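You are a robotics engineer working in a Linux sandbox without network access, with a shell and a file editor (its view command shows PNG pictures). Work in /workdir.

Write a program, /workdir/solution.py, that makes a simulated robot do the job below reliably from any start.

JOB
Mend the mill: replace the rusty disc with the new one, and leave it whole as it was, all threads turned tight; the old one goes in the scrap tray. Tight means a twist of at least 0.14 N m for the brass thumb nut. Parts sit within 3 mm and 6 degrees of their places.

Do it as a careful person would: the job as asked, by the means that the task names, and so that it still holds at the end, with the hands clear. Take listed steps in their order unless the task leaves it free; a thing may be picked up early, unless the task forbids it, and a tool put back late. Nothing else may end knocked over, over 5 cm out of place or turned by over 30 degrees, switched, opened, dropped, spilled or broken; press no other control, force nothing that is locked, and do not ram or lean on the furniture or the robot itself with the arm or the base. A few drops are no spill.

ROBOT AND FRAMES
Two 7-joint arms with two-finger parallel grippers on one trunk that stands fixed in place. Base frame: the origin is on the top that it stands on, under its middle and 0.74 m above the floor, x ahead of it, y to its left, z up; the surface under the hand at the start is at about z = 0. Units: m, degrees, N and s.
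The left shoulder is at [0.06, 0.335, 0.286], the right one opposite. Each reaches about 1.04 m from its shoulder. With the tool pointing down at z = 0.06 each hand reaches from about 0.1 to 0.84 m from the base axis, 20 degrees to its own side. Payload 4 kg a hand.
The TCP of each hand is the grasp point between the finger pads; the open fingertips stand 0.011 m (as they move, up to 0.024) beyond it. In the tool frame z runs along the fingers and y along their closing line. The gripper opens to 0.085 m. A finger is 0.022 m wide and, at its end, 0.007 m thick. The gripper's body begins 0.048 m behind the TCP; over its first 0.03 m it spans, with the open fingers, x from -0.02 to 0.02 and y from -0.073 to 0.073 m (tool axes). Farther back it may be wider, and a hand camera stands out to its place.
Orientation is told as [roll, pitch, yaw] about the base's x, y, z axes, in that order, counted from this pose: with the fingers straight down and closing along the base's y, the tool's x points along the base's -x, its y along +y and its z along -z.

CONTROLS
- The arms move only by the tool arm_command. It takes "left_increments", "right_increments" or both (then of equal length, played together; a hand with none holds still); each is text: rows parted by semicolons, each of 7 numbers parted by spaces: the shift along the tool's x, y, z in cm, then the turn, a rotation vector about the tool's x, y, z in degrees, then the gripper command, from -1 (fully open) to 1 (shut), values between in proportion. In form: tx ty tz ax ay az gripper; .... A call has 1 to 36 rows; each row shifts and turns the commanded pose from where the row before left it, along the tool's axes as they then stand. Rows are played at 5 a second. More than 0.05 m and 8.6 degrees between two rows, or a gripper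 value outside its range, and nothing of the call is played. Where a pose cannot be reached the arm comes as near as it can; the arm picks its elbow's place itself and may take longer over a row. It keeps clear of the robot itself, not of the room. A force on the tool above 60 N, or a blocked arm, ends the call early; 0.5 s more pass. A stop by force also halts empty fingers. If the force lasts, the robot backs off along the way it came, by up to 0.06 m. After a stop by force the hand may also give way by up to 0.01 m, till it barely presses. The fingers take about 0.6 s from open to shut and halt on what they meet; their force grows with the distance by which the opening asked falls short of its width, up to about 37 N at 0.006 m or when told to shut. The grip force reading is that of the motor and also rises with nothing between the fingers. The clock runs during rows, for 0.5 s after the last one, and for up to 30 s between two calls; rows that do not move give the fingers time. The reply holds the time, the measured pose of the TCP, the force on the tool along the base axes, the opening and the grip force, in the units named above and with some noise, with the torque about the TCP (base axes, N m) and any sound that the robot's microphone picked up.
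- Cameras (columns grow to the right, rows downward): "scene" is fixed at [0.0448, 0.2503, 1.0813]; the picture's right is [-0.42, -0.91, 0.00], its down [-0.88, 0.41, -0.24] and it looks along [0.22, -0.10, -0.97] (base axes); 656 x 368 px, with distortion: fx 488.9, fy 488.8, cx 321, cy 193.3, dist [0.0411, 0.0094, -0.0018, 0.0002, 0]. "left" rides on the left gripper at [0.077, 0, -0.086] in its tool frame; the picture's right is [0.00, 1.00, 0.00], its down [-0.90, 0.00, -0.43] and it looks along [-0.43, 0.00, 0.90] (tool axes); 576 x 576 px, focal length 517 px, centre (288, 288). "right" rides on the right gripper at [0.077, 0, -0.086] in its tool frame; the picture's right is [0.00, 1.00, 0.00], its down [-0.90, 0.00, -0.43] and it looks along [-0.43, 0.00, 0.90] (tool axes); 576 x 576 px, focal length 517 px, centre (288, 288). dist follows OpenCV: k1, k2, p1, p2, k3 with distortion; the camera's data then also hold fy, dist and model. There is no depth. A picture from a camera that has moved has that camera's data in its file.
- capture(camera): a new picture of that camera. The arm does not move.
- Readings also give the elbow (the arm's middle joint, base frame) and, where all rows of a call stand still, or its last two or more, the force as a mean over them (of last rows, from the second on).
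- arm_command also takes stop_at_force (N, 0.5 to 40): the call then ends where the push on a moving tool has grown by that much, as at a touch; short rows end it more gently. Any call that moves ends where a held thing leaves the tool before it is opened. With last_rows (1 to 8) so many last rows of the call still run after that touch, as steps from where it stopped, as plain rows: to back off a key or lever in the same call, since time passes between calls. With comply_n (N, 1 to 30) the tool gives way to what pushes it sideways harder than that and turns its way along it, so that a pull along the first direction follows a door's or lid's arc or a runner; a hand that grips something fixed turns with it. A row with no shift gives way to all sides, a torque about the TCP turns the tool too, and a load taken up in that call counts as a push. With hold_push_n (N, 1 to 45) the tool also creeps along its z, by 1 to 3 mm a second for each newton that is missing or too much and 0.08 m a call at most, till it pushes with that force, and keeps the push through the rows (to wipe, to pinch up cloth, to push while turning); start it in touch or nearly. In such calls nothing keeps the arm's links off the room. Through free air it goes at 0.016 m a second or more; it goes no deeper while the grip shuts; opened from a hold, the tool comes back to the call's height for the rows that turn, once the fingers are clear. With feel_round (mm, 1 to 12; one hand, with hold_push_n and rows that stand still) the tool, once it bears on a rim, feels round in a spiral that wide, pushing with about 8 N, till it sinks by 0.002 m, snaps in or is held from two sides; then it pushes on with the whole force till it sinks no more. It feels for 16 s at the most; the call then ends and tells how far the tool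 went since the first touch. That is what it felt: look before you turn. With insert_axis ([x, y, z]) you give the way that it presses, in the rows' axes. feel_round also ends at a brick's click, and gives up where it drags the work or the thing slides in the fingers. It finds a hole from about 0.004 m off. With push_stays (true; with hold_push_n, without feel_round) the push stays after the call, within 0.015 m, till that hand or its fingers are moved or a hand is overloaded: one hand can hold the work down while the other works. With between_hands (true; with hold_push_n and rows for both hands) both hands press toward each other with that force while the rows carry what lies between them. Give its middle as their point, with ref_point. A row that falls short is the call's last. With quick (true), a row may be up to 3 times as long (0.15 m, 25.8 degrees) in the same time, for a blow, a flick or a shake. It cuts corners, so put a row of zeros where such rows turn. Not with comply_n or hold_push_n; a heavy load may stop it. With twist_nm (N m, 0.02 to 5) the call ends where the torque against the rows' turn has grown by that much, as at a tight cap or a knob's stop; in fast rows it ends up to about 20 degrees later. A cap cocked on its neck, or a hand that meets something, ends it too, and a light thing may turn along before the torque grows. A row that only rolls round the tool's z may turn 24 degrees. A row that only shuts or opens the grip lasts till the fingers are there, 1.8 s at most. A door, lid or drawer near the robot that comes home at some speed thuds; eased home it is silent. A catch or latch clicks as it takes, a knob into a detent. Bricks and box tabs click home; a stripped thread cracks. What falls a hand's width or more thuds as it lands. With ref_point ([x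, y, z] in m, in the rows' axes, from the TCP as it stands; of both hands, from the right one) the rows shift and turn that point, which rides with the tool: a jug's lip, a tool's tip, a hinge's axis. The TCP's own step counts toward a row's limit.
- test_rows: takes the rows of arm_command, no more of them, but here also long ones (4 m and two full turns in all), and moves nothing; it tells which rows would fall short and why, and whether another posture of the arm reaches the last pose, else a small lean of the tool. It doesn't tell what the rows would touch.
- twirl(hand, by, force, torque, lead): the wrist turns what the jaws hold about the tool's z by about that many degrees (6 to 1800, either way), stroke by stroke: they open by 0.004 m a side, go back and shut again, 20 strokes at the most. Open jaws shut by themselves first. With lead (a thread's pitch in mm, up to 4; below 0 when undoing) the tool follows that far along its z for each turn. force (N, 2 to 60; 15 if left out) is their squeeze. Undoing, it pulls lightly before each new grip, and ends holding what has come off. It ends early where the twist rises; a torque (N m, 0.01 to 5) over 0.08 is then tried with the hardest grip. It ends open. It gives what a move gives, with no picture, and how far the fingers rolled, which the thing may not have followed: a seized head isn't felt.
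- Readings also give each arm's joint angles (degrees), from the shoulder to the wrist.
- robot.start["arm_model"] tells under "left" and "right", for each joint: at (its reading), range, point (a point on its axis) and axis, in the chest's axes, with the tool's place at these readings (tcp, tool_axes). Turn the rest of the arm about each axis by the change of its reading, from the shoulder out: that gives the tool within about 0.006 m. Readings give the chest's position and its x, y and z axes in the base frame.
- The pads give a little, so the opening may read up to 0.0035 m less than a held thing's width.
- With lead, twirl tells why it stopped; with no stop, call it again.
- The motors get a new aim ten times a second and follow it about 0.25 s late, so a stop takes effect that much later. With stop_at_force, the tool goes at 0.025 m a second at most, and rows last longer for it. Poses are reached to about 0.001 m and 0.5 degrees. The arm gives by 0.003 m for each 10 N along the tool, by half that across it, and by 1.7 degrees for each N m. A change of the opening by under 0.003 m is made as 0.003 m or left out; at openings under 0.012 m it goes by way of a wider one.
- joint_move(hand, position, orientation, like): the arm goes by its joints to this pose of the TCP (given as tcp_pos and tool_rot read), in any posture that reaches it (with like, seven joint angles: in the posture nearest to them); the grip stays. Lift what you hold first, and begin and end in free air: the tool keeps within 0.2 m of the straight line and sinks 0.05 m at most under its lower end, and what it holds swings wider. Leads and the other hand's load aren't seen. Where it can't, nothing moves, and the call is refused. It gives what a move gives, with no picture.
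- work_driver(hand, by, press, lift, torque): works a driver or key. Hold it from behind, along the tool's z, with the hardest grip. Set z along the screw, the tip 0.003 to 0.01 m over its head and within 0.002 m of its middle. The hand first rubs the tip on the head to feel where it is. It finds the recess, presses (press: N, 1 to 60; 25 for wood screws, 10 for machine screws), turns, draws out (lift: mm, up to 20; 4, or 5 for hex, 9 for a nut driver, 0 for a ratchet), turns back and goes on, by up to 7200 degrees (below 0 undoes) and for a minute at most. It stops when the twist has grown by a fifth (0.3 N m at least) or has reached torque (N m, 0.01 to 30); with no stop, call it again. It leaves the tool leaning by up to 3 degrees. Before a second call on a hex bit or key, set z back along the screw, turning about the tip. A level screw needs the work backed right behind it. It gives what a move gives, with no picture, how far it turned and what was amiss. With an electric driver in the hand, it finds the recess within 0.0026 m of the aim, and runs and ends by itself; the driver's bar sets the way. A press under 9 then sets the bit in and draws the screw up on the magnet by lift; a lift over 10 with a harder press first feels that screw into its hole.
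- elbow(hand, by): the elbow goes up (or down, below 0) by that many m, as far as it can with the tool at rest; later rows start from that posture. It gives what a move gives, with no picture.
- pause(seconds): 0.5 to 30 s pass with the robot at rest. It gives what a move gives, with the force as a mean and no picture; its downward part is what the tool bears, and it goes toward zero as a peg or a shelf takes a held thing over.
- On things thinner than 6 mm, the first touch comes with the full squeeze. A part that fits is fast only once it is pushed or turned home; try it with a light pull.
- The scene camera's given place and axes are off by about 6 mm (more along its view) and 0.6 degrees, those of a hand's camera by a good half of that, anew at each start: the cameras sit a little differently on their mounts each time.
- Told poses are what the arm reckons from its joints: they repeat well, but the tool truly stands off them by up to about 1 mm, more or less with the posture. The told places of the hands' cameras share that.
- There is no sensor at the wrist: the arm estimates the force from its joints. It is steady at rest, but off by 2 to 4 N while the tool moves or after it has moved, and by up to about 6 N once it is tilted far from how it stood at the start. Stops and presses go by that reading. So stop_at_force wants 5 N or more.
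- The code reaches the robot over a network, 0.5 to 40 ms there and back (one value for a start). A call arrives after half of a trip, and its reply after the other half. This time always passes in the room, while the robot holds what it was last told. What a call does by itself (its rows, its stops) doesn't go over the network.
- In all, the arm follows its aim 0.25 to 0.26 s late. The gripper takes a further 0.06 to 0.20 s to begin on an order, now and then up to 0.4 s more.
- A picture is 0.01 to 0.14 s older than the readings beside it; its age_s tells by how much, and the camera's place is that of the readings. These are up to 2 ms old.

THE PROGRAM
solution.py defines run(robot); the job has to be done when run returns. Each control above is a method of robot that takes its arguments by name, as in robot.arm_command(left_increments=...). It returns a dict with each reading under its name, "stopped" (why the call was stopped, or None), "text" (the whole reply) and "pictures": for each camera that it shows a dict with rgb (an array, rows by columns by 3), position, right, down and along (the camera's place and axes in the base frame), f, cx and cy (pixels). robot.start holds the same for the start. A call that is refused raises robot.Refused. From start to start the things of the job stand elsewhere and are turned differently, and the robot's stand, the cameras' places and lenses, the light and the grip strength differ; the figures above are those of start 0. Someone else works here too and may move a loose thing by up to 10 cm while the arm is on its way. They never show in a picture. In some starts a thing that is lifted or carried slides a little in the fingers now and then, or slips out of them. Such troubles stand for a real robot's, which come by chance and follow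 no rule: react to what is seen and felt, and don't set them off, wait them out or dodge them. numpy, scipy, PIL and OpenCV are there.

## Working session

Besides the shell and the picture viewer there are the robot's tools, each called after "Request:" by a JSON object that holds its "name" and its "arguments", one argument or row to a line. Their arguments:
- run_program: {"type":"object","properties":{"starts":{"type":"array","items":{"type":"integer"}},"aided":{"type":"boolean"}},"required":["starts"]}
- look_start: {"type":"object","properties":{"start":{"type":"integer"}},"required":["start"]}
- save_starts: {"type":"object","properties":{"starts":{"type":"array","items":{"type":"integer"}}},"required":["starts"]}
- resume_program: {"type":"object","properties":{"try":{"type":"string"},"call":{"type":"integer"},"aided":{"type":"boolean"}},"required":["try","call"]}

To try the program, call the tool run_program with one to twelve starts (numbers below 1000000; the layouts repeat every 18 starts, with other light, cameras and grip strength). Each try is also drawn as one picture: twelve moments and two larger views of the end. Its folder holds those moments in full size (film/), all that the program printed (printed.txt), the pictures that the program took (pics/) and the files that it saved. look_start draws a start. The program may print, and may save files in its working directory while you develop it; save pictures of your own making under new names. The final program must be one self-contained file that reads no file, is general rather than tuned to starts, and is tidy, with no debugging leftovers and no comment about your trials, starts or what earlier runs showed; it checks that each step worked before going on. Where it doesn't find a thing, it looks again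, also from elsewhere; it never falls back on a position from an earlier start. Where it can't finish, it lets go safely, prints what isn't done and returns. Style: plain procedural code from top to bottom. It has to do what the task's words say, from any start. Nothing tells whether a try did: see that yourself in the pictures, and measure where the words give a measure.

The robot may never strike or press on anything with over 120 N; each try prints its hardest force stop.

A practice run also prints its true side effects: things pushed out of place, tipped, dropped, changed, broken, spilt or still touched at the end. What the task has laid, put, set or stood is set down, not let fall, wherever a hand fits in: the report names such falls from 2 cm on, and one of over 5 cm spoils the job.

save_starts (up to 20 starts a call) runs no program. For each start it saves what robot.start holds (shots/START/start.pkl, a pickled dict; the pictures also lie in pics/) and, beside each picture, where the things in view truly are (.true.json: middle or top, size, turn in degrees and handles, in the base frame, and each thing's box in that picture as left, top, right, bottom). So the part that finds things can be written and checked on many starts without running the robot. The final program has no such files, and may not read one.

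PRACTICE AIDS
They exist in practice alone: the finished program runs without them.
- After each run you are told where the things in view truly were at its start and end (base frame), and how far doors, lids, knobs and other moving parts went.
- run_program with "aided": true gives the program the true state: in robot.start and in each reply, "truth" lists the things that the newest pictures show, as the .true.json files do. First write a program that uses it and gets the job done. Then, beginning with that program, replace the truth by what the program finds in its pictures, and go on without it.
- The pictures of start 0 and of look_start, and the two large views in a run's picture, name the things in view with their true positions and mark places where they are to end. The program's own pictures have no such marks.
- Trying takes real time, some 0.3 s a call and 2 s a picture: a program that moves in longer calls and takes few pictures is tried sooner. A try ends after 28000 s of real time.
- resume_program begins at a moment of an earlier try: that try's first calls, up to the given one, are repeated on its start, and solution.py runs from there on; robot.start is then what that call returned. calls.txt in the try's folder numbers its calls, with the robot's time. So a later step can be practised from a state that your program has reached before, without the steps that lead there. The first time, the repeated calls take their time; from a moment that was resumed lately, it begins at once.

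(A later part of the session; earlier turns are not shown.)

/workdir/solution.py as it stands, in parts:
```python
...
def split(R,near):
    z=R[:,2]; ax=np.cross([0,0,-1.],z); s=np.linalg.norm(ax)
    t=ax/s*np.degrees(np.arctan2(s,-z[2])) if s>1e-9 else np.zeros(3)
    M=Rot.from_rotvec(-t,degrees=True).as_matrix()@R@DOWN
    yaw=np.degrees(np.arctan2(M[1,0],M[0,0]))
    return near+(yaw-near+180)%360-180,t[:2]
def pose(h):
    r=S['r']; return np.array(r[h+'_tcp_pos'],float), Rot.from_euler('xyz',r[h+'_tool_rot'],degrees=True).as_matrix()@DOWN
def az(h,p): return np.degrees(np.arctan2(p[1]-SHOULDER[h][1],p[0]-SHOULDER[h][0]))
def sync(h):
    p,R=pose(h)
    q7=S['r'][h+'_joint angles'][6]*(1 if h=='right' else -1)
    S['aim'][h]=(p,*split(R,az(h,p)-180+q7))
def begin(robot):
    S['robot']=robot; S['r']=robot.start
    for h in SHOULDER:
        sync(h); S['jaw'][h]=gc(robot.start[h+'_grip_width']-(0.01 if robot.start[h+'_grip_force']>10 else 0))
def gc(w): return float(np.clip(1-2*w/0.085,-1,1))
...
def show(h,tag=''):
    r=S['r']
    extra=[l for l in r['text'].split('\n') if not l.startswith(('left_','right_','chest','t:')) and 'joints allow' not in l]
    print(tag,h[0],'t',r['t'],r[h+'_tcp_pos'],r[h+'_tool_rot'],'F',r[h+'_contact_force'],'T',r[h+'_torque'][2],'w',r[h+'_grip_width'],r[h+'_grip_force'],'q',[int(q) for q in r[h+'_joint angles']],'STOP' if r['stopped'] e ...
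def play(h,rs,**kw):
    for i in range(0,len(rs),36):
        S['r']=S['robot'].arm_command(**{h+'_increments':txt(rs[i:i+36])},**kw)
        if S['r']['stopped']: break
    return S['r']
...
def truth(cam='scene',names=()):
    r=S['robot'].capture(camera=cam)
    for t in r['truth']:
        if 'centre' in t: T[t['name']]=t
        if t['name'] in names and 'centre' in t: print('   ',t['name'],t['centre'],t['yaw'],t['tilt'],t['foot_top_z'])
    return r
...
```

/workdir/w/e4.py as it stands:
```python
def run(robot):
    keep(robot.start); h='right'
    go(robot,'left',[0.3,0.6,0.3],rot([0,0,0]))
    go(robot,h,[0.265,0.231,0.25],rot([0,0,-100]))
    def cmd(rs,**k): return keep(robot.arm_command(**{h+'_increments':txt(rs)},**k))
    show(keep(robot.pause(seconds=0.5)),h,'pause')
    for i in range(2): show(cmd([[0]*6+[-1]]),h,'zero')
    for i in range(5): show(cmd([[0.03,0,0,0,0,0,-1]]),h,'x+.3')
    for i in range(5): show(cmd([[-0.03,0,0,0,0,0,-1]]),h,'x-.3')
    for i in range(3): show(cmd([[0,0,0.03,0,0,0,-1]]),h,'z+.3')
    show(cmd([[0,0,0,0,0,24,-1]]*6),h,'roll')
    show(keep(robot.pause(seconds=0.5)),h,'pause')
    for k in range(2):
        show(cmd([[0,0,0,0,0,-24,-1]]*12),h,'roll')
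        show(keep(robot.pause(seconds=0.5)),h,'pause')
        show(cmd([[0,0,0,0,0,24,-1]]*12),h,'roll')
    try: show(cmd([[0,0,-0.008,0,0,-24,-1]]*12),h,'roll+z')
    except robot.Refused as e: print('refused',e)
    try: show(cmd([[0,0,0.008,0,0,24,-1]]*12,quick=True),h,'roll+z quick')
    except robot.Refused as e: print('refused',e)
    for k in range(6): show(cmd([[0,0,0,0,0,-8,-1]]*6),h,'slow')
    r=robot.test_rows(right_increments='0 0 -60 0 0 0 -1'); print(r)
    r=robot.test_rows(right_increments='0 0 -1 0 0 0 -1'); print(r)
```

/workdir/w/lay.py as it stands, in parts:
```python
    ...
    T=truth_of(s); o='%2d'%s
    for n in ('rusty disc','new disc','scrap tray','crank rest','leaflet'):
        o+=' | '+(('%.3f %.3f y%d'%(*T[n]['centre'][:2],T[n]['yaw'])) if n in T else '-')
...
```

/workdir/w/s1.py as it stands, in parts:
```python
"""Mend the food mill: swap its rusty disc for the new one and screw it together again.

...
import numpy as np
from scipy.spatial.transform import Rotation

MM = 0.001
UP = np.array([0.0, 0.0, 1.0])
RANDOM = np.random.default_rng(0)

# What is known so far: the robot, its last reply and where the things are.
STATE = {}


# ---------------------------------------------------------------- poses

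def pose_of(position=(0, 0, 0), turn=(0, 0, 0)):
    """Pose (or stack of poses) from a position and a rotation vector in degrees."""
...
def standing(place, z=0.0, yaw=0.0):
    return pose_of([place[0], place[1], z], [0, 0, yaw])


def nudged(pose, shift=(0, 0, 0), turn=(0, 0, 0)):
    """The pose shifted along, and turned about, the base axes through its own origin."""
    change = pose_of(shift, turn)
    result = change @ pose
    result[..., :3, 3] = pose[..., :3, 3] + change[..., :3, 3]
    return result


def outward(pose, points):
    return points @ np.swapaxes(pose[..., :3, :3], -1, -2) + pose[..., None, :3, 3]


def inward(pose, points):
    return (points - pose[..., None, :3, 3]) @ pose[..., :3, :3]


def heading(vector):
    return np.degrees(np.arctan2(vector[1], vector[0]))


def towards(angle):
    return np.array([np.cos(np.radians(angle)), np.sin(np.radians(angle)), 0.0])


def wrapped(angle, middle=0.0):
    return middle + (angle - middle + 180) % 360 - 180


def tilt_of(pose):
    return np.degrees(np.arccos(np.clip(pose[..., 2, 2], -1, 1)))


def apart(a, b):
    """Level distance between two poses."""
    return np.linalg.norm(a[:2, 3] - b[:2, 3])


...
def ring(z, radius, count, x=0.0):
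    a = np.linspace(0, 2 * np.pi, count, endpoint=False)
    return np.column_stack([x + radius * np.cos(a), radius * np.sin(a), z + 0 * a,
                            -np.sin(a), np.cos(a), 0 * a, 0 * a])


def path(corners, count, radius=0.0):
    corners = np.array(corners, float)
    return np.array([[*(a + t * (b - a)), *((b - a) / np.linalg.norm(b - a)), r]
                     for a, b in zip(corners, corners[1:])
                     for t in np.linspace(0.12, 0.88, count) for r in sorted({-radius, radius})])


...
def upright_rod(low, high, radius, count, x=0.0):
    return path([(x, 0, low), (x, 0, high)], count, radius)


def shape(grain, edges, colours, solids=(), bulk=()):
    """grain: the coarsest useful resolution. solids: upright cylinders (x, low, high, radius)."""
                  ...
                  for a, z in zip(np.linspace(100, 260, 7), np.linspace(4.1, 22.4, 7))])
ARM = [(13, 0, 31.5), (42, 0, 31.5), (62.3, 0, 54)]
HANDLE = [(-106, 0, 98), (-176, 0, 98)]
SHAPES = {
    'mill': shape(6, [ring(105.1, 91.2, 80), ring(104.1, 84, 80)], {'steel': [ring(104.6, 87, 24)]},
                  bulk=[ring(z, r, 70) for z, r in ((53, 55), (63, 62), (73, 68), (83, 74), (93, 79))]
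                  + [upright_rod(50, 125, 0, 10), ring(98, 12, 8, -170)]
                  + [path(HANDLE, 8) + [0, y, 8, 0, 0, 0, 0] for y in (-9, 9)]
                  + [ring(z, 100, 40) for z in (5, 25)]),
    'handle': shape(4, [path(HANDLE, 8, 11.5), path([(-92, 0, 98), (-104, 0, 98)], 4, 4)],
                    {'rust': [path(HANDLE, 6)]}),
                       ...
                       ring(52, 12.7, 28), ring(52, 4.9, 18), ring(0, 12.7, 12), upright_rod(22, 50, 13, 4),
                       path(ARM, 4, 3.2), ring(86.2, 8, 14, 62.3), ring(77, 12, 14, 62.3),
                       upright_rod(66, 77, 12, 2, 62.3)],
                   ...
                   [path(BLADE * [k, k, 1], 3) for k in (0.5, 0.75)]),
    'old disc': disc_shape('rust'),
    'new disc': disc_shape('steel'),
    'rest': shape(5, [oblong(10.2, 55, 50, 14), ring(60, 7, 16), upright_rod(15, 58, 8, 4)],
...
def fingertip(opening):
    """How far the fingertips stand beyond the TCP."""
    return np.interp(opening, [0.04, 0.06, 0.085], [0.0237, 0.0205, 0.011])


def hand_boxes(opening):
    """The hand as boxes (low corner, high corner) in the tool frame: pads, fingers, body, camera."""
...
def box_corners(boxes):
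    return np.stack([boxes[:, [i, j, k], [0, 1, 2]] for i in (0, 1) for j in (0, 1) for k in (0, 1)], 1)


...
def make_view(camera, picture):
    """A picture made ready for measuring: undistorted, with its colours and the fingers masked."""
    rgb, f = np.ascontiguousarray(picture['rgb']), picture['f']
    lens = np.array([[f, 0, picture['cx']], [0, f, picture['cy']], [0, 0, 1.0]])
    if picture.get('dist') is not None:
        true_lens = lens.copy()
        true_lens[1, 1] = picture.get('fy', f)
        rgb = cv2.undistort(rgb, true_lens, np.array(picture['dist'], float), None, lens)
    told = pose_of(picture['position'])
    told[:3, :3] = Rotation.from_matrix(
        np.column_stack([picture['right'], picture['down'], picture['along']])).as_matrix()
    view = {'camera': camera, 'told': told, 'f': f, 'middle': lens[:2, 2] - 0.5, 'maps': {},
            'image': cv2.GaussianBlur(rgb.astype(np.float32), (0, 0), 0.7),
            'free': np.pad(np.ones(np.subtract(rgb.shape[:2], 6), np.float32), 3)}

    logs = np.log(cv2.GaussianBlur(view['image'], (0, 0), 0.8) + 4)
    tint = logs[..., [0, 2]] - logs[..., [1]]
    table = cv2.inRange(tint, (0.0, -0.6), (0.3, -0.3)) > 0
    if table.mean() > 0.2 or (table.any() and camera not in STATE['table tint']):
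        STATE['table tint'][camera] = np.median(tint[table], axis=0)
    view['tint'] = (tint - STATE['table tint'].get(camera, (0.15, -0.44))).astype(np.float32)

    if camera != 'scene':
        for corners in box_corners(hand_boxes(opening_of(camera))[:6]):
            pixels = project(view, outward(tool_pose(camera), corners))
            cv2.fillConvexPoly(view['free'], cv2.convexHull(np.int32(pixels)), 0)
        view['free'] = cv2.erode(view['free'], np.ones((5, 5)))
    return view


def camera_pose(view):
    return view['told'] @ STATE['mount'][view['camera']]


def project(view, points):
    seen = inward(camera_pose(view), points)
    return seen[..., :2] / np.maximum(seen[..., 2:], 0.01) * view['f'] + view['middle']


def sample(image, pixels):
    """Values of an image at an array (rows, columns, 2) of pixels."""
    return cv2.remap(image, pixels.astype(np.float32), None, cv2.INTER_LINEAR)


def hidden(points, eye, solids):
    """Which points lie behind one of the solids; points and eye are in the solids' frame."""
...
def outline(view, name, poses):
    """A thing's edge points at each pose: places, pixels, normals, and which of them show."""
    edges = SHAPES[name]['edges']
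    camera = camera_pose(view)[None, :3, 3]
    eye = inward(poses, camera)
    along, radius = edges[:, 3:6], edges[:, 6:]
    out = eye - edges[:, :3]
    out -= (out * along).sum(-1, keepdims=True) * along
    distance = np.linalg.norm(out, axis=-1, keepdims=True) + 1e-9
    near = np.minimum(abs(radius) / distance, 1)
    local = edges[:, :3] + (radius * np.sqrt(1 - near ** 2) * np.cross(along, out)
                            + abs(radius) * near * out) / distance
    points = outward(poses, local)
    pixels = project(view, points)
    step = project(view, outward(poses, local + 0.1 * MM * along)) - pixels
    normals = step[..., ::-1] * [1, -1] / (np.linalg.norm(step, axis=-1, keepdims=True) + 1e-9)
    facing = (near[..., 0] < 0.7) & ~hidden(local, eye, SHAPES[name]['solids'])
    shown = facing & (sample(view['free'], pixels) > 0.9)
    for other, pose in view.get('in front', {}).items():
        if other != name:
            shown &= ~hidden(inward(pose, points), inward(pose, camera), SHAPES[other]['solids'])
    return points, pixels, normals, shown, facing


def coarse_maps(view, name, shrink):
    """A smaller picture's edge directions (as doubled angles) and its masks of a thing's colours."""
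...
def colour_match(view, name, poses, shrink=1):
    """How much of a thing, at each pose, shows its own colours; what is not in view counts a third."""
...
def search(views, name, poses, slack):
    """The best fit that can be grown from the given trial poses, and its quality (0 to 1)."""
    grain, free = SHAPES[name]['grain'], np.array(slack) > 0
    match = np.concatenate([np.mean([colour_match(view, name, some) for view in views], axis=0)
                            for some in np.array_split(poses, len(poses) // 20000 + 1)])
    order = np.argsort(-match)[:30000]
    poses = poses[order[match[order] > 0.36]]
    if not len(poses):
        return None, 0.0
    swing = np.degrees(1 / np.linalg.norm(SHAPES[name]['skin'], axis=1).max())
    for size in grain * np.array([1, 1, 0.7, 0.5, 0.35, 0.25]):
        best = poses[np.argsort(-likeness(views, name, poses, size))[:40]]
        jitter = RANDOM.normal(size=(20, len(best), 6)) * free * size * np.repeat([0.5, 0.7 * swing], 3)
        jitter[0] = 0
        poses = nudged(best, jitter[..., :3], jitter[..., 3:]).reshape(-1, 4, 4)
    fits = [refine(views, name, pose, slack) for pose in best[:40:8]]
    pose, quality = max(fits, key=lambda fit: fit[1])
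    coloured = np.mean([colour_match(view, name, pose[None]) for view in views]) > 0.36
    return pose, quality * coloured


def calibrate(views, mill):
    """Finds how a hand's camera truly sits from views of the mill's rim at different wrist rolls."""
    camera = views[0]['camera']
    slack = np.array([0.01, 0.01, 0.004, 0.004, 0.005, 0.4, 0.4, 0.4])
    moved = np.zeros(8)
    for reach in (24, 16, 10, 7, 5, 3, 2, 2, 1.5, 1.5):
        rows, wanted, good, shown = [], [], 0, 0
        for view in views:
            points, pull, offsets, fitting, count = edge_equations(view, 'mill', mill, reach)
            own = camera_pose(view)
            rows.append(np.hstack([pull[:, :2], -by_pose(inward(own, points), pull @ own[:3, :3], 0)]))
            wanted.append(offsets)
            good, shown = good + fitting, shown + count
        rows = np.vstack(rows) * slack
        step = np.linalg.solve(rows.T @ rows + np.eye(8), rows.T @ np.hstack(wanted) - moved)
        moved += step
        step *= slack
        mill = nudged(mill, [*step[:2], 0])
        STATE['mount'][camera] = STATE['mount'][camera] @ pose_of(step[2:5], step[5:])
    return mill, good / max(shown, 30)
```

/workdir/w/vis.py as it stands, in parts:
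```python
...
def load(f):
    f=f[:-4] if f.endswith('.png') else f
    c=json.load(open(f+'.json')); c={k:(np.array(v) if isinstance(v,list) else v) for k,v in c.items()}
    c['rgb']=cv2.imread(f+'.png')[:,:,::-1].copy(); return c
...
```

```bash
cd /workdir; grep -E "^twirl|nut" runs/004_start0/printed.txt | cut -c1-330 | tail -18; echo; cut -c1-420 runs/011_start0/printed.txt | tail -22; echo;  sed -n '/^def run/,$p' runs/012_start0/solution.py; cut -c1-420 runs/012_start0/printed.txt | tail -32
```

```text
    brass thumb nut [0.265, 0.231, 0.116] -95.0 0 [0.107, 0.125] {}
    brass thumb nut [0.265, 0.23, 0.116] -95.0 0 [0.107, 0.125] {}
twirl t 53.9 [0.2633, 0.2251, 0.1372] [0.2, -0.4, -4.9] F [0.2, -0.2, -1.3] T [0.11, 0.14, 0.04] w 0.0448 0.0 q [-93.0, -52.3, -71.3, 137.2, -51.6, 73.6, -124.0] stopped: None ['fingers rolled: -360.0', 'strokes: 4']
    brass thumb nut [0.265, 0.225, 0.117] -95.0 0 [0.108, 0.126] {}
twirl t 91.5 [0.2648, 0.224, 0.1385] [0.7, -0.7, -5.0] F [-2.6, 0.9, 0.4] T [-0.19, -0.2, -0.03] w 0.0451 0.0 q [-94.1, -57.0, -67.9, 136.8, -52.4, 78.6, -121.1] stopped: None ['fingers rolled: -360.0', 'strokes: 3']
    brass thumb nut [0.265, 0.224, 0.118] -95.0 0 [0.109, 0.127] {}
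twirl t 129.2 [0.2641, 0.2234, 0.14] [0.9, -0.6, -4.9] F [-0.2, 1.2, -0.5] T [-0.22, 0.02, -0.06] w 0.0451 0.2 q [-94.2, -58.5, -66.7, 136.5, -52.3, 80.5, -120.6] stopped: None ['fingers rolled: -360.0', 'strokes: 3']
    brass thumb nut [0.265, 0.224, 0.119] -95.0 0 [0.11, 0.128] {}
twirl t 167.0 [0.2654, 0.223, 0.141] [1.1, -0.3, -4.6] F [-2.1, 2.6, -0.3] T [-0.43, -0.26, -0.03] w 0.0451 0.1 q [-94.6, -59.3, -66.4, 136.0, -52.2, 81.5, -120.8] stopped: None ['fingers rolled: -360.0', 'strokes: 3']
    brass thumb nut [0.266, 0.224, 0.121] -94.0 0 [0.112, 0.13] {}
twirl t 204.7 [0.2653, 0.2227, 0.1426] [1.3, -0.3, -4.8] F [0.0, 1.9, -0.7] T [-0.32, 0.08, 0.02] w 0.0451 0.0 q [-94.4, -59.7, -65.8, 135.8, -52.0, 82.1, -120.7] stopped: None ['fingers rolled: -360.0', 'strokes: 3']
    brass thumb nut [0.266, 0.223, 0.122] -95.0 0 [0.113, 0.131] {}
twirl t 242.9 [0.266, 0.2217, 0.1441] [1.4, -0.2, -4.7] F [-1.7, 0.8, 0.7] T [-0.2, -0.08, -0.13] w 0.0451 0.0 q [-94.4, -59.9, -65.6, 135.4, -51.8, 82.7, -121.0] stopped: None ['fingers rolled: -360.0', 'strokes: 3']
    brass thumb nut [0.266, 0.222, 0.123] -95.0 0 [0.114, 0.132] {}
twirl t 291.3 [0.2663, 0.22, 0.1455] [1.1, 0.1, -6.4] F [-3.0, 1.2, 0.6] T [-0.1, -0.25, -0.05] w 0.0455 0.0 q [-94.4, -59.8, -65.7, 135.0, -51.7, 83.1, -119.7] stopped: None ['fingers rolled: -360.0', 'strokes: 5']
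    brass thumb nut [0.267, 0.22, 0.123] -116.0 0 [0.114, 0.132] {}
twirl t 337.2 [0.269, 0.2206, 0.1469] [1.1, 0.4, -8.5] F [-1.0, 1.3, 0.0] T [-0.16, -0.01, -0.03] w 0.0444 0.0 q [-94.9, -59.3, -66.2, 134.3, -51.5, 83.0, -117.9] stopped: None ['fingers rolled: -360.0', 'strokes: 4']
    brass thumb nut [0.266, 0.221, 0.123] 154.0 0 [0.114, 0.132] {}

turn err[-0.2 -0.1  1.1] r t 336.8 [0.2618, 0.2229, 0.1384] [0.1, 0.1, 129.6] F [2.3, -0.9, 0.7] T 0.08 w 0.0287 29.6 q [57, 49, -26, 67, 21, 68, -134]  
turn err[ 0.4 -0.4  1.9] r t 347.9 [0.2624, 0.2226, 0.1384] [0.0, 0.2, 129.6] F [3.0, -2.7, 0.1] T 0.06 w 0.0287 29.5 q [55, 49, -30, 67, 24, 68, -136]  
    food mill bowl [0.271, 0.267, 0.059] -96.0 0 [0.0, 0.118]
    brass thumb nut [0.262, 0.223, 0.117] 24.0 0 [0.108, 0.126]
turn err[ 0.1 -0.1  3. ] r t 359.2 [0.2621, 0.2229, 0.1387] [0.0, 0.1, 129.6] F [1.7, -3.0, -0.9] T 0.04 w 0.0287 36.4 q [57, 49, -26, 67, 21, 68, -134]  
    food mill bowl [0.271, 0.267, 0.059] -96.0 0 [0.0, 0.118]
    brass thumb nut [0.262, 0.223, 0.116] 144.0 0 [0.107, 0.125]
    food mill bowl [0.271, 0.267, 0.059] -96.0 0 [0.0, 0.118]
    mill crank [0.261, 0.21, 0.098] -96.0 2 [0.052, 0.143]
    brass thumb nut [0.262, 0.223, 0.116] 144.0 0 [0.107, 0.125]
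twirl r t 390.6 [0.2621, 0.222, 0.1386] [0.3, 0.1, -105.6] F [1.3, 0.5, 0.0] T -0.02 w 0.0444 0.1 q [54, 50, -32, 68, 26, 68, -12] STOP ['fingers rolled: 219.0', 'strokes: 4', 'stopped: the twist at the wrist rose to the torque asked for']
    food mill bowl [0.271, 0.267, 0.059] -96.0 0 [0.0, 0.118]
    mill crank [0.261, 0.21, 0.098] -96.0 2 [0.052, 0.143]
    brass thumb nut [0.262, 0.223, 0.116] -91.0 0 [0.107, 0.125]
twirl r t 402.0 [0.262, 0.222, 0.1386] [0.2, 0.1, -107.1] F [2.6, 0.6, 0.8] T 0.1 w 0.0444 0.0 q [55, 49, -31, 68, 25, 68, -13] STOP ['fingers rolled: 1.0', 'strokes: 2', 'stopped: the twist at the wrist rose to the torque asked for']
    food mill bowl [0.271, 0.267, 0.059] -96.0 0 [0.0, 0.118]
    mill crank [0.261, 0.21, 0.098] -96.0 2 [0.052, 0.143]
    brass thumb nut [0.262, 0.223, 0.116] -93.0 0 [0.107, 0.125]
twirl r t 413.3 [0.2615, 0.2221, 0.1381] [0.1, 0.1, -114.7] F [1.5, 0.6, -0.8] T 0.04 w 0.0444 0.0 q [55, 49, -29, 68, 23, 68, -20] STOP ['fingers rolled: 2.0', 'strokes: 2', 'stopped: the twist at the wrist rose to the torque asked for']
    food mill bowl [0.274, 0.266, 0.059] -100.0 0 [0.0, 0.118]
    mill crank [0.259, 0.21, 0.098] -101.0 2 [0.052, 0.143]
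    brass thumb nut [0.262, 0.223, 0.116] -99.0 0 [0.107, 0.125]

def run(robot):
    begin(robot); h='right'
    move('left',[0.3,0.6,0.3],-90)
    move(h,[0.3,0.1,0.3],-120)
    for a in (12,8):
        for k in range(4):
            move(h,None,-40,astep=24,tag=None); up(h,-0.0008,yaw=-200,astep=a,tag='roll%d'%a)
        move(h,[0.3,0.1,0.3]); up(h,0.02); up(h,-0.02)
    for k in range(4):
        move(h,None,-40,astep=24,tag=None); up(h,-0.002,yaw=-200,astep=12,tag='big')
    for k in range(4):
        jaws(h,0.04,None); up(h,-0.0008,tag='small'); jaws(h,0.06,None)
move err[-0.8  0.1  0.7] l t 3.0 [0.2992, 0.6001, 0.3007] [0.2, -0.2, -90.0] F [-1.0, 0.2, -0.2] T 0.01 w 0.0851 0.1 q [-26, 8, 26, 99, -4, 73, -36]  
move err[-0.1 -0.1  0.6] r t 6.8 [0.2999, 0.0999, 0.3006] [-0.2, 0.1, -120.3] F [1.8, -0.4, 0.5] T -0.04 w 0.0851 0.2 q [71, 25, 17, 75, -8, 80, 5]  
roll12 err[-0.5  0.2 -0.2] r t 11.7 [0.2995, 0.1002, 0.299] [-0.2, -0.1, 159.8] F [1.6, 0.1, 0.3] T 0.05 w 0.0851 0.1 q [57, 25, -5, 74, 2, 79, -82]  
roll12 err[-0.1  0.5 -0.6] r t 18.2 [0.2999, 0.1005, 0.2978] [-0.1, 0.0, 159.9] F [1.2, 1.2, 0.7] T -0.07 w 0.0851 0.0 q [42, 29, -31, 73, 14, 80, -92]  
roll12 err[-0.1  0.3 -1.6] r t 24.6 [0.2999, 0.1003, 0.296] [-0.2, 0.0, 159.7] F [1.2, 0.2, 0.9] T 0.0 w 0.0851 0.1 q [40, 29, -34, 74, 16, 80, -94]  
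roll12 err[-0.1 -0.1 -2.5] r t 31.1 [0.2999, 0.0999, 0.2943] [0.0, 0.0, 159.8] F [1.0, 0.3, 0.5] T 0.1 w 0.0851 0.1 q [39, 30, -36, 74, 17, 81, -95]  
move err[-0.2 -0.2 -2.2] r t 31.8 [0.2998, 0.0998, 0.2978] [0.1, 0.0, 160.1] F [1.6, 0.2, 0.4] T 0.0 w 0.0851 0.0 q [39, 30, -36, 73, 17, 81, -94]  
move err[ 0.3 -0.3 -2. ] r t 32.5 [0.3003, 0.0997, 0.318] [0.0, 0.0, 160.0] F [2.1, 0.5, 1.6] T 0.04 w 0.0851 0.0 q [40, 29, -36, 70, 17, 85, -94]  
move err[ 0.   0.1 -2.2] r t 33.3 [0.3, 0.1001, 0.2978] [0.1, 0.0, 160.1] F [1.3, 0.4, 0.4] T 0.07 w 0.0851 0.1 q [40, 30, -35, 73, 17, 81, -94]  
roll8 err[ 0.2  0.1 -1.1] r t 40.9 [0.3002, 0.1001, 0.2981] [0.0, -0.2, 159.9] F [0.8, 0.0, -0.2] T 0.07 w 0.0851 0.2 q [36, 31, -42, 73, 20, 82, -97]  
roll8 err[-0.5 -0.3 -0.7] r t 48.5 [0.2995, 0.0997, 0.2977] [-0.1, 0.1, 159.7] F [1.5, 0.1, 0.2] T 0.06 w 0.0851 0.0 q [35, 32, -44, 73, 22, 82, -98]  
roll8 err[0.3 0.1 0.5] r t 56.0 [0.3003, 0.1001, 0.2981] [0.0, 0.0, 160.0] F [1.5, 0.4, -0.4] T -0.05 w 0.0851 0.0 q [35, 32, -46, 73, 23, 83, -99]  
roll8 err[ 0.  -0.3  1.7] r t 63.6 [0.3, 0.0997, 0.2985] [0.0, -0.1, 159.9] F [2.3, -0.1, 1.0] T -0.03 w 0.0851 0.1 q [34, 33, -48, 73, 24, 83, -100]  
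move err[ 0.1 -0.2  0.8] r t 64.4 [0.3001, 0.0998, 0.3008] [0.0, -0.1, 160.1] F [1.5, 0.3, 0.9] T 0.01 w 0.0851 0.0 q [34, 33, -48, 73, 24, 83, -99]  
move err[-0.2 -0.3  1.7] r t 65.1 [0.2998, 0.0997, 0.3217] [-0.1, -0.1, 160.1] F [1.9, 0.4, -1.5] T 0.06 w 0.0851 0.0 q [34, 32, -49, 70, 24, 87, -99]  
move err[0.  0.3 0.8] r t 65.8 [0.3, 0.1003, 0.3008] [0.0, -0.1, 160.1] F [1.0, 1.3, 1.6] T 0.11 w 0.0851 0.0 q [33, 33, -48, 72, 24, 84, -100]  
big err[ 0.  -0.1  2.2] r t 72.2 [0.3, 0.0999, 0.3002] [0.0, -0.2, 160.0] F [1.6, -0.1, 0.8] T 0.0 w 0.0851 0.0 q [32, 34, -51, 73, 25, 84, -101]  
big err[-0.6 -0.1  2.7] r t 78.6 [0.2994, 0.0999, 0.2987] [0.1, 0.0, 159.9] F [0.5, -0.3, 0.2] T 0.2 w 0.0851 0.1 q [32, 34, -52, 73, 26, 84, -102]  
big err[-0.1  0.   3. ] r t 85.0 [0.2999, 0.1, 0.297] [0.1, -0.2, 159.8] F [1.7, 0.5, 0.2] T 0.09 w 0.0851 0.1 q [31, 35, -55, 73, 28, 85, -103]  
big err[-0.1  0.1  3.7] r t 91.4 [0.2999, 0.1001, 0.2957] [0.0, 0.0, 159.8] F [1.1, 0.0, 0.4] T 0.21 w 0.0851 0.1 q [30, 36, -57, 73, 30, 85, -104]  
small err[-0.2  0.1  3.4] r t 93.3 [0.2998, 0.1001, 0.2946] [0.0, 0.0, 159.9] F [0.9, -0.3, 0.4] T 0.26 w 0.0399 0.0 q [30, 36, -57, 73, 30, 85, -104]  
small err[-0.2  0.1  3.2] r t 96.1 [0.2998, 0.1001, 0.2936] [0.0, 0.0, 159.9] F [1.2, -0.6, -0.4] T 0.32 w 0.0399 0.0 q [30, 36, -57, 73, 30, 85, -104]  
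small err[-0.2  0.1  3.9] r t 98.9 [0.2998, 0.1001, 0.2935] [0.0, 0.0, 159.9] F [1.1, -0.4, -0.5] T 0.36 w 0.0399 0.1 q [30, 36, -57, 73, 30, 85, -104]  
small err[-0.5  0.3  3.4] r t 101.7 [0.2995, 0.1003, 0.2922] [0.0, 0.0, 159.9] F [1.5, 0.2, 0.5] T 0.24 w 0.0399 0.0 q [30, 36, -57, 74, 30, 84, -105]  
```

```bash
cd /workdir; python3 - <<'E'
s=open('w/s1.py').read()
def rep(a,b):
    global s
    assert s.count(a)==1,(s.count(a),a); s=s.replace(a,b)
rep("ARM = [(13, 0, 31.5), (42, 0, 31.5), (62.3, 0, 54)]","ARM = [(13, 0, 29.3), (43, 0, 29.3), (62.3, 0, 52)]")
rep("HANDLE = [(-106, 0, 98), (-176, 0, 98)]","HANDLE = [(-106, 0, 97), (-176, 0, 97)]")
rep("[upright_rod(50, 125, 0, 10), ring(98, 12, 8, -170)]","[ring(z, 3, 4) for z in range(58, 119, 5)] + [ring(97, 12, 8, -170)]")
rep("[path(HANDLE, 8, 11.5), path([(-92, 0, 98), (-104, 0, 98)], 4, 4)]","[path(HANDLE, 8, 11), path([(-92, 0, 97), (-104, 0, 97)], 4, 4)]")
rep("path(ARM, 4, 3.2)","path(ARM, 4, 3)")
rep("np.arctan2(vector[1], vector[0])","np.arctan2(vector[..., 1], vector[..., 0])")
rep("""    shown = facing & (sample(view['free'], pixels) > 0.9)
    for other, pose in view.get('in front', {}).items():
        if other != name:
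            shown &= ~hidden(inward(pose, points), inward(pose, camera), SHAPES[other]['solids'])
    return points, pixels, normals, shown, facing
""","""    return points, pixels, normals, facing & (sample(view['free'], pixels) > 0.9), facing
""")
rep("""    camera = camera_pose(view)[None, :3, 3]
    eye = inward(poses, camera)
""","""    eye = inward(poses, camera_pose(view)[None, :3, 3])
""")
rep("""            pixels = project(view, outward(tool_pose(camera), corners))
            cv2.fillConvexPoly(view['free'], cv2.convexHull(np.int32(pixels)), 0)
        view['free'] = cv2.erode(view['free'], np.ones((5, 5)))
    return view
""","""            blank_out(view, outward(tool_pose(camera), corners))
    return view


def blank_out(view, points):
    \"\"\"Marks the part of the picture that a body with these points covers as unusable.\"\"\"
    hull = cv2.convexHull(np.int32(project(view, points)))
    cv2.fillConvexPoly(view['free'], hull, 0)
    cv2.polylines(view['free'], [hull], True, 0, 5)
""")
rep("""        jitter = RANDOM.normal(size=(20, len(best), 6)) * free * size * np.repeat([0.5, 0.7 * swing], 3)
""","""        spread = np.minimum(size * np.repeat([0.5, 0.7 * swing], 3), slack)
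        jitter = RANDOM.normal(size=(20, len(best), 6)) * spread
""")
rep("grain, free = SHAPES[name]['grain'], np.array(slack) > 0","grain = SHAPES[name]['grain']")
rep('''# What is known so far: the robot, its last reply and where the things are.
STATE = {}
''','''# What is known so far: the robot, its last reply and where the things are.
STATE = {}


class Trouble(Exception):
    """A step did not work out."""
''')
open('w/s1.py','w').write(s)
E
cat > w/s2.py <<'E'


# ---------------------------------------------------------------- arms

DOWN = pose_of(turn=(0, 180, 0))
SIDE = {'left': 1, 'right': -1}
OPEN, WIDE = 0.042, 0.085
UPPER_ARM, FOREARM, WRIST_TO_TCP = 0.42, 0.314, 0.31

# The round piece by which a part is gripped: its width, the height of the grip point on
# the part's axis, and how far the fingertips reach past that point.
HOLDS = {'nut': (0.030, 0.0113, 0.006), 'crank': (0.0254, 0.042, 0.0107),
         'old disc': (0.0176, 0.04, 0.0137), 'new disc': (0.0176, 0.04, 0.0137)}


def opening_of(hand):
    return STATE['reply'][f'{hand}_grip_width']


def tool_pose(hand):
    turn = Rotation.from_euler('xyz', STATE['reply'][f'{hand}_tool_rot'], degrees=True)
    return pose_of(STATE['reply'][f'{hand}_tcp_pos'], turn.as_rotvec(degrees=True)) @ DOWN


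def load_of(hand):
    """The name of the part in this hand, if there is one."""
    return STATE['load']['name'] if STATE['load'].get('hand') == hand else None


def wrist_of(hand, tools):
    """From the shoulder to the wrist."""
    return tools[..., :3, 3] - WRIST_TO_TCP * tools[..., :3, 2] - STATE['shoulder'][hand]


def yaw_of(tools):
    return np.degrees(np.arctan2(-tools[..., 1, 0] - tools[..., 0, 1], tools[..., 1, 1] - tools[..., 0, 0]))


def roll_of(hand, tools):
    """About how far the wrist is rolled from the middle of its range."""
    return wrapped(yaw_of(tools) - heading(wrist_of(hand, tools)) + 180)


def pointing_down(hand, position, roll):
    yaw = heading(position - STATE['shoulder'][hand]) - 180 + roll
    return pose_of(position, yaw * UP) @ DOWN


def way(hand, goals, pace, swing=8.4):
    """Poses on straight lines from the hand's aim through the goals, within the wrist's range of roll."""
    stops = np.array([STATE['aim'][hand], *goals])
    rolls = roll_of(hand, stops)
    rolls[0] = wrapped(rolls[0], -SIDE[hand] * STATE['reply'][f'{hand}_joint angles'][6])
    yaws = heading(wrist_of(hand, stops)) - 180 + rolls
    leaning = pose_of(turn=np.outer(-yaws, UP)) @ stops @ DOWN
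    leans = Rotation.from_matrix(leaning[:, :3, :3]).as_rotvec(degrees=True)
    marks = np.column_stack([stops[:, :3, 3], np.outer(yaws, UP), leans])
    steps = []
    for a, b in zip(marks, marks[1:]):
        length, yaw, lean = np.linalg.norm((b - a).reshape(3, 3), axis=1)
        steps += list(np.linspace(a, b, int(max(length / pace, (yaw + lean) / swing)) + 2)[1:])
    position, yaw, lean = np.hsplit(np.array(steps), 3)
    return pose_of(position, yaw) @ pose_of(turn=lean) @ DOWN


def rows_for(hand, poses):
    """The rows that lead through the poses, and the aim that they end at."""
    aim, rows = STATE['aim'][hand], []
    for pose in poses:
        step = np.linalg.inv(aim) @ pose
        shift = np.round(100 * step[:3, 3], 2)
        turn = np.round(Rotation.from_matrix(step[:3, :3]).as_rotvec(degrees=True), 1)
        aim = aim @ pose_of(shift / 100, turn)
        rows.append(' '.join(f'{v:.3f}' for v in (*shift, *turn, 1 - 2 * STATE['jaws'][hand] / WIDE)))
    return rows, aim


def in_reach(hand, goals):
    rows = rows_for(hand, way(hand, goals, 0.2, 40))[0]
    try:
        return 'every row is in reach' in STATE['robot'].test_rows(**{f'{hand}_increments': ';'.join(rows)})['text']
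    except STATE['robot'].Refused:
        return False


def play(hand, poses, **guard):
    """Moves through the poses and tells whether nothing stopped the hand. Notices a lost load."""
    for first in range(0, len(poses), 36):
        rows, aim = rows_for(hand, poses[first:first + 36])
        STATE['reply'] = STATE['robot'].arm_command(**{f'{hand}_increments': ';'.join(rows)}, **guard)
        stopped = STATE['reply']['stopped']
        STATE['aim'][hand] = tool_pose(hand) if stopped else aim
        name = load_of(hand)
        if name:
            STATE['at'][name] = tool_pose(hand) @ STATE['load']['held']
            if opening_of(hand) < HOLDS[name][0] - 0.005 or 'left the tool' in (stopped or ''):
                STATE['load'] = {}
                raise Trouble(f'the {name} slipped out of the fingers')
        if stopped:
            return False
    return True


def set_jaws(hand, opening):
    if opening != STATE['jaws'][hand]:
        STATE['jaws'][hand] = opening
        play(hand, [STATE['aim'][hand]])


def move(hand, goal, pace=0.03, **guard):
    """Moves straight to the goal and comes to rest there; tells whether nothing stopped the hand."""
    return play(hand, [*way(hand, [goal], pace), goal], **guard)


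def arrive(hand, goal, pace=0.03, within=0.003, **guard):
    """Moves straight to the goal and makes sure that the tool is there."""
    unhindered = move(hand, goal, pace, **guard)
    for _ in range(3):
        miss = tool_pose(hand)[:3, 3] - goal[:3, 3]
        askew = Rotation.from_matrix(tool_pose(hand)[:3, :3].T @ goal[:3, :3]).magnitude()
        if not unhindered or np.linalg.norm(miss) > 0.012 or np.degrees(askew) > 6:
            STATE['aim'][hand] = tool_pose(hand)
            raise Trouble(f'the {hand} hand was held up on its way')
        if np.linalg.norm(miss) < within:
            return
        STATE['aim'][hand] = nudged(STATE['aim'][hand], 0.7 * miss)
        unhindered = move(hand, goal)


def creep(hand, goal, within=0.003):
    """Goes to the goal slowly enough to stop at a touch."""
    arrive(hand, goal, 0.005, within, stop_at_force=10)


def raised(pose, level):
    return nudged(pose, UP * max(0.0, level - pose[2, 3]))


def backed_off(tools, distance):
    return tools @ pose_of([0, 0, -distance])


def obstacles(without=None):
    """Points on the surfaces of all things whose place is known."""
    return np.vstack([outward(pose, SHAPES[name]['skin']) for name, pose in STATE['at'].items()
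                      if name != without])


def cross_over(hand, goal):
    """Takes the hand to, or over, the goal, passing above everything on the way."""
    poses = np.array([STATE['aim'][hand], *way(hand, [goal], 0.03)])
    body = box_corners(hand_boxes(opening_of(hand))).reshape(-1, 3) + [0, 0, 0.018]
    name = load_of(hand)
    if name:
        body = np.vstack([body, outward(STATE['load']['held'], SHAPES[name]['skin'])])
    hang = (poses[:, 2, 3] - outward(poses, body)[..., 2].min(1)).max()
    points = obstacles(without=name)
    swath = 0.14 + 0.2 * np.linalg.norm(poses[:, :2, 2], axis=1).max()
    near = cKDTree(poses[:, :2, 3]).query(points[:, :2])[0] < swath
    level = points[near, 2].max(initial=0.05) + 0.012 + hang
    if STATE['aim'][hand][2, 3] < level - 0.002:
        creep(hand, raised(STATE['aim'][hand], level))
    arrive(hand, raised(goal, level), 0.025)


def park(hand, work):
    """Takes a hand up and out to its own side, clear of the work place."""
    spots = [STATE['shoulder'][hand] * [1, 1, 0] + 0.28 * towards(SIDE[hand] * angle) + 0.33 * UP
             for angle in range(0, 91, 15)]
    spot = next((s for s in spots if np.linalg.norm(s[:2] - work[:2, 3]) > 0.3), spots[-1])
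    cross_over(hand, pointing_down(hand, spot, 0))


def make_room(hand, work):
    """Gets the other hand out of this one's way."""
    other = 'left' if hand == 'right' else 'right'
    if STATE['working'] != hand or apart(STATE['aim'][other], work) < 0.28:
        park(other, work)
    STATE['working'] = hand


# ---------------------------------------------------------------- choosing how to grip

NO_GO = 1000.0


def excess(value, limit, unit):
    return (np.maximum(value - limit, 0) / unit) ** 2


def strain(hand, tools):
    """How awkward each tool pose is for the arm; NO_GO and more where it is out of reach."""
    wrist = wrist_of(hand, tools)
    span = np.linalg.norm(wrist, axis=-1, keepdims=True)
    along = wrist / span
    rise = UP - along * along[..., 2:]
    rise /= np.linalg.norm(rise, axis=-1, keepdims=True) + 1e-9
    ahead = np.clip((span ** 2 + FOREARM ** 2 - UPPER_ARM ** 2) / (2 * span * FOREARM), -1, 1)
    forearm = ahead * along - np.sqrt(1 - ahead ** 2) * rise
    bend = np.degrees(np.arccos(np.clip((forearm * tools[..., :3, 2]).sum(-1), -1, 1)))
    span, roll, lean = span[..., 0], abs(roll_of(hand, tools)), 180 - tilt_of(tools)
    beyond = (span < 0.248) | (span > 0.728) | (roll > 165) | (bend > 115) | (lean > 66)
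    return (excess(0.33, span, 0.06) + excess(span, 0.66, 0.04) + excess(roll, 110, 30) + roll / 400
            + excess(bend, 95, 12) + excess(lean, 0, 30) + NO_GO * beyond)


def crowding(tools, points):
    """How near the open hand comes to the points and the table on its way in; NO_GO where it touches."""
    boxes = hand_boxes(OPEN)
    boxes[-2:] += np.array([[-0.005], [0.005]])
    gaps = outward(tools, box_corners(boxes).reshape(-1, 3))[..., 2].min(1)
    points = points[cKDTree(tools[:, :3, 3]).query(points)[0] < 0.2]
    for first in range(0, len(tools) if len(points) else 0, 200):
        some = slice(first, first + 200)
        x, y, z = np.moveaxis(inward(tools[some], points).astype(np.float32), -1, 0)
        for low, high in boxes.astype(np.float32):
            gap = np.max([low[0] - x, x - high[0], low[1] - y, y - high[1], z - high[2]], axis=0)
            gaps[some] = np.minimum(gaps[some], gap.min(1))
    return excess(0.005, gaps, 0.0015) + NO_GO * (gaps < 0.001)


def grips_of(name):
    """Tool poses in a part's frame that hold it by its round piece, and how unsure each one is."""
    _, height, bite = HOLDS[name]
    spins = np.arange(-180, 180, 15) if name == 'crank' else [0]
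    leans = np.arange(-180, 180, 7.5) if name == 'nut' else np.arange(-90, 91, 7.5)
    spin, lean, aside, short = (a.ravel() for a in np.meshgrid(spins, leans, [0, -0.004, 0.004], [0, 0.003]))
    shift = np.column_stack([aside, 0 * aside, bite - short - fingertip(OPEN)])
    grips = (pose_of(height * UP, np.outer(spin, UP)) @ pose_of(turn=np.outer(lean, [0, 1, 0]))
             @ DOWN @ pose_of(shift))
    return grips, abs(spin) / 60 + np.minimum(abs(lean) / 12, 2.5) + abs(aside) / 0.004 + short / 0.002


def twins(name, pose):
    """The poses in which a part looks the same as in this one."""
    return pose @ pose_of(turn=np.outer([0] if name == 'crank' else np.arange(0, 360, 15), UP))


def places(name, base):
    """The poses in which a part can be set down on a base or on the table, and how unwelcome each is."""
    if base != 'table':
        yaws = [STATE['crank yaw']] if (name, base) == ('crank', 'mill') else np.arange(0, 360, 15)
        return STATE['at'][base] @ pose_of(SEATS[name][base] * UP, np.outer(yaws, UP)), np.zeros(len(yaws))
    skin, spots = SHAPES[name]['skin'], bare_spots()
    room = cKDTree(obstacles(without=name)[:, :2]).query(spots[:, :2])[0]
    spots = spots[room > np.linalg.norm(skin[:, :2], axis=1).max() + 0.055]
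    if not len(spots):
        raise Trouble('there is no free place on the table')
    distance = np.linalg.norm(spots[:, :2] - STATE['at'][name][:2, 3], axis=1)
    tilts = [0, 90, -90, 180] if name == 'nut' else [0]
    spot, yaw, tilt = (a.ravel() for a in np.meshgrid(np.argsort(distance)[:24:3], np.arange(0, 360, 30), tilts))
    poses = pose_of(spots[spot], np.outer(yaw, UP)) @ pose_of(turn=np.outer(tilt, [0, 1, 0]))
    poses[:, 2, 3] -= outward(poses, skin)[..., 2].min(1)
    return poses, distance[spot] / 0.1 + abs(tilt) / 2


def easiest(hand, poses, dislike, grips, points):
    """For each grip the pose of the part that suits the hand best, and what that costs."""
    tools = poses[None] @ grips[:, None]
    costs = strain(hand, tools) + dislike + NO_GO * (strain(hand, backed_off(tools, 0.08)) >= NO_GO)
    order = np.argsort(costs, axis=1)[:, :48]
    rows = np.arange(len(grips))[:, None]
    tools, costs = tools[rows, order], costs[rows, order]
    if (costs < NO_GO).any():
        costs[costs < NO_GO] += crowding(tools[costs < NO_GO], points)
    return poses[order[rows[:, 0], costs.argmin(1)]], costs.min(1)


def plan_move(name, base):
    """Chooses a hand and a grip that get the part to the base, or else to a stop on the way there."""
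    stops = {'rest' if name == 'crank' else 'table': 20.0, base: 0.0}
    plans = []
    for hand in SIDE:
        grips, doubts = grips_of(name)
        starts, costs = easiest(hand, twins(name, STATE['at'][name]), 0.0, grips, obstacles())
        able = costs < NO_GO
        starts, grips, costs = starts[able], grips[able], (costs + doubts)[able]
        for stop, detour in stops.items() if able.any() else ():
            ends, more = easiest(hand, *places(name, stop), grips, obstacles(without=name))
            total = costs + more + detour + 0.5 * (hand != STATE['working'])
            plans += [(total[i], hand, stop, starts[i], ends[i], grips[i]) for i in np.argsort(total)[:12]]
    for total, hand, stop, start, end, grip in sorted(plans, key=lambda plan: plan[0]):
        if total < NO_GO:
            make_room(hand, start)
            first, last = start @ grip, end @ grip
            if in_reach(hand, [raised(first, 0.18), first, raised(first, 0.18), raised(last, 0.18), last]):
                STATE['at'][name] = start
                return hand, grip, stop
    raise Trouble(f'the fingers cannot get at the {name}')
E
cat > w/s3.py <<'E'


# ---------------------------------------------------------------- finding things

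# How high a part's origin lies when it sits on a base. The nut's is where its thread begins.
SEATS = {'nut': {'mill': 0.114}, 'crank': {'mill': 0.055, 'rest': 0.015},
         'old disc': {'mill': 0.05, 'tray': 0.004}, 'new disc': {'mill': 0.05}}
NUT_TIGHT = 0.107
TABLE_GRID = np.array([(x, y, 0) for y in np.arange(-0.6, 0.7, 0.01) for x in np.arange(0.06, 0.9, 0.01)]
                      ).reshape(130, -1, 3)
FOUND = 0.55


def look(camera):
    """A new view. A part in that hand is measured anew and then masked like the fingers."""
    view = make_view(camera, STATE['robot'].capture(camera=camera)['pictures'][camera])
    name = load_of(camera)
    if name:
        measure_load(view, name)
        blank_out(view, outward(STATE['at'][name], SHAPES[name]['skin']))
    return view


def measure_load(view, name):
    """Finds how the part lies in the fingers; it can slide and pivot only in the plane of the pads."""
    tool, held = tool_pose(view['camera']), STATE['load']['held']
    views = [dict(view, told=np.linalg.inv(tool) @ view['told'], maps={})]
    slack = np.array([0.002, 0.0005, 0.002, 1, 4, 3 if name == 'crank' else 0.3])
    fits = [refine(views, name, held, slack, (10, 6, 4, 3, 2))]
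    if fits[0][1] < 0.7:
        jitter = RANDOM.normal(size=(4000, 6)) * slack * [2, 1, 2, 1, 3, 2]
        grip_point = pose_of(HOLDS[name][1] * UP)
        trials = nudged(held @ grip_point, jitter[:, :3], jitter[:, 3:]) @ np.linalg.inv(grip_point)
        pose, quality = search(views, name, trials, slack)
        fits.append((pose, quality - 0.08))
    pose, quality = max(fits, key=lambda fit: fit[1])
    if quality > 0.4:
        STATE['load']['held'] = pose
    STATE['at'][name] = tool @ STATE['load']['held']


def note_bare_table(view):
    pixels = project(view, TABLE_GRID)
    tint = sample(cv2.blur(view['tint'], (5, 5)), pixels)
    STATE['bare'] |= (abs(tint) < 0.1).all(-1) & (sample(view['free'], pixels) > 0.9)


def bare_spots():
    """Places with bare table seen all round them."""
    return TABLE_GRID[cv2.blur(np.float32(STATE['bare']), (9, 9), borderType=cv2.BORDER_CONSTANT) > 0.95]


def seat_of(name):
    """What a thing sits on properly, if anything."""
    pose = STATE['at'][name]
    for base, height in SEATS.get(name, {}).items():
        below = height - NUT_TIGHT if name == 'nut' else 0
        if (base in STATE['at'] and apart(pose, STATE['at'][base]) < (0.025 if base == 'tray' else 0.005)
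                and -0.003 - below < pose[2, 3] - height < 0.003 and tilt_of(pose) < 7):
            return base
    return 'table' if abs(pose[2, 3]) < 0.003 and tilt_of(pose) < 5 else None


def slack_on(name, seat):
    """How far a thing can be off its expected pose on that seat (m, degrees)."""
    yaw = 5 if name in ('crank', 'rest', 'tray') else 0
    if seat in ('table', 'tray'):
        return [0.005, 0.005, 0, 0, 0, yaw]
    if seat and name == 'crank':
        return [0.002, 0.002, 0.001, 2, 2, yaw]
    if seat:
        return [0.0003, 0.0003, 0.003 if name == 'nut' else 0.0003, 0, 0, 0]
    return [0.003, 0.003, 0.003, 4, 4, 4]


def remember(name, pose):
    """Notes a thing's pose; what sits on it goes along."""
    for part in [p for p in SEATS if p in STATE['at'] and seat_of(p) == name]:
        STATE['at'][part] = pose @ np.linalg.inv(STATE['at'][name]) @ STATE['at'][part]
    STATE['at'][name] = pose


def track(view, name, least=0.45):
    """Measures a thing where it is expected and tells whether it is there."""
    expected, slack = STATE['at'][name], np.array(slack_on(name, seat_of(name)))
    pose, quality = refine([view], name, expected, slack)
    if quality < 0.7:
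        jitter = RANDOM.normal(size=(600, 6)) * slack
        other, better = search([view], name, nudged(expected, jitter[:, :3], jitter[:, 3:]), slack)
        if better > quality + 0.08:
            pose, quality = other, better
    there = quality > least and colour_match(view, name, pose[None])[0] > 0.3
    if there:
        remember(name, pose)
    return there


def expect(view, name, least=0.45):
    if not track(view, name, least):
        STATE['sure'].discard(name)
        raise Trouble(f'the {name} is not where it was')


def grid_round(middle, reach, step, heights=(0.0,)):
    line = np.arange(-reach, reach, step)
    return np.stack(np.meshgrid(middle[0] + line, middle[1] + line, heights), -1).reshape(-1, 3)


def fallen_poses(views, name, middle, reach):
    """Trial poses, turned any way, that put a part where the views show its colour."""
    colour, anchors = next(iter(SHAPES[name]['colours'].items()))
    step = max(SHAPES[name]['grain'], reach / 70)
    points = grid_round(middle, reach, step, np.arange(0.003, 0.15, step)).reshape(-1, 1, 3)
    shows, sees = np.zeros((2, len(points)))
    for view in views:
        for some in np.array_split(np.arange(len(points)), len(points) // 30000 + 1):
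            pixels = project(view, points[some])
            shows[some] += sample(coarse_maps(view, name, 1)[1][colour], pixels)[:, 0]
            sees[some] += sample(view['free'], pixels)[:, 0]
    points = points[shows > np.maximum(0.6 * sees, 0.5 * len(views)), 0]
    if not len(points):
        return np.zeros((0, 4, 4))
    count = 120000
    turns = Rotation.from_quat(RANDOM.normal(size=(count, 4))).as_rotvec(degrees=True)
    turns[::2, :2] *= 0.2
    poses = pose_of(RANDOM.choice(points, count), turns) @ pose_of(-RANDOM.choice(anchors, count))
    lowest = (poses[:, 2, :3] @ SHAPES[name]['skin'][::7].T).min(1) + poses[:, 2, 3]
    in_mill = np.linalg.norm(poses[:, :2, 3] - STATE['at']['mill'][:2, 3], axis=1) < 0.15
    return poses[(lowest > -0.006) & ((lowest < 0.02) | in_mill)]


def find(views, name, middle, reach):
    """The best fit of a thing near a place: on one of its seats, standing on the table or fallen."""
    spots = grid_round(middle, reach, SHAPES[name]['grain'])
    turned = slack_on(name, 'table')[5] > 0
    trials = {'table': pose_of(spots, np.outer(RANDOM.uniform(0, 360 * turned, len(spots)), UP))}
    for base, height in SEATS.get(name, {}).items():
        if base in STATE['at'] and base != 'tray':
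            yaw, sink = (a.ravel() for a in np.meshgrid(np.arange(0, 360 * turned + 1, 3),
                                                        [0, 0.003, 0.007] if name == 'nut' else [0]))
            trials[base] = STATE['at'][base] @ pose_of(np.outer(height - sink, UP), np.outer(yaw, UP))
    fits = [search(views, name, poses, slack_on(name, seat)) for seat, poses in trials.items()]
    if name in SEATS and 'mill' in STATE['at'] and max(fit[1] for fit in fits) < 0.75:
        poses = fallen_poses(views, name, middle, reach)
        if len(poses):
            pose, quality = search(views, name, poses, [0.005, 0.005, 0.005, 12, 12, 12])
            fits.append((pose, quality - 0.06))
    return max(fits, key=lambda fit: fit[1])


def viewpoint(hand, spot, distance, roll):
    """A pose from which the hand's camera looks down on a spot, leaning only if it is far away."""
    down = pointing_down(hand, spot * [1, 1, 0], roll)
    axis = towards(heading(spot - STATE['shoulder'][hand]) - 90)
    tools = backed_off(nudged(down, turn=np.outer(np.arange(0, 50, 5), axis)), distance)
    return tools[strain(hand, tools).argmin()]


def nearest_hand(spot):
    costs = {hand: strain(hand, viewpoint(hand, spot, 0.22, 0)) + (hand != STATE['working']) for hand in SIDE}
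    return STATE['load'].get('hand') or min(costs, key=costs.get)


def look_round(hand, spot, distance):
    """Three views of a spot from different sides."""
    make_room(hand, pose_of(spot))
    if not load_of(hand):
        set_jaws(hand, WIDE)
    views = []
    for roll in np.array([110, 0, -110]) * (1 if roll_of(hand, STATE['aim'][hand]) > 0 else -1):
        cross_over(hand, viewpoint(hand, spot, distance, roll))
        views.append(look(hand))
        note_bare_table(views[-1])
    return views


def overviews():
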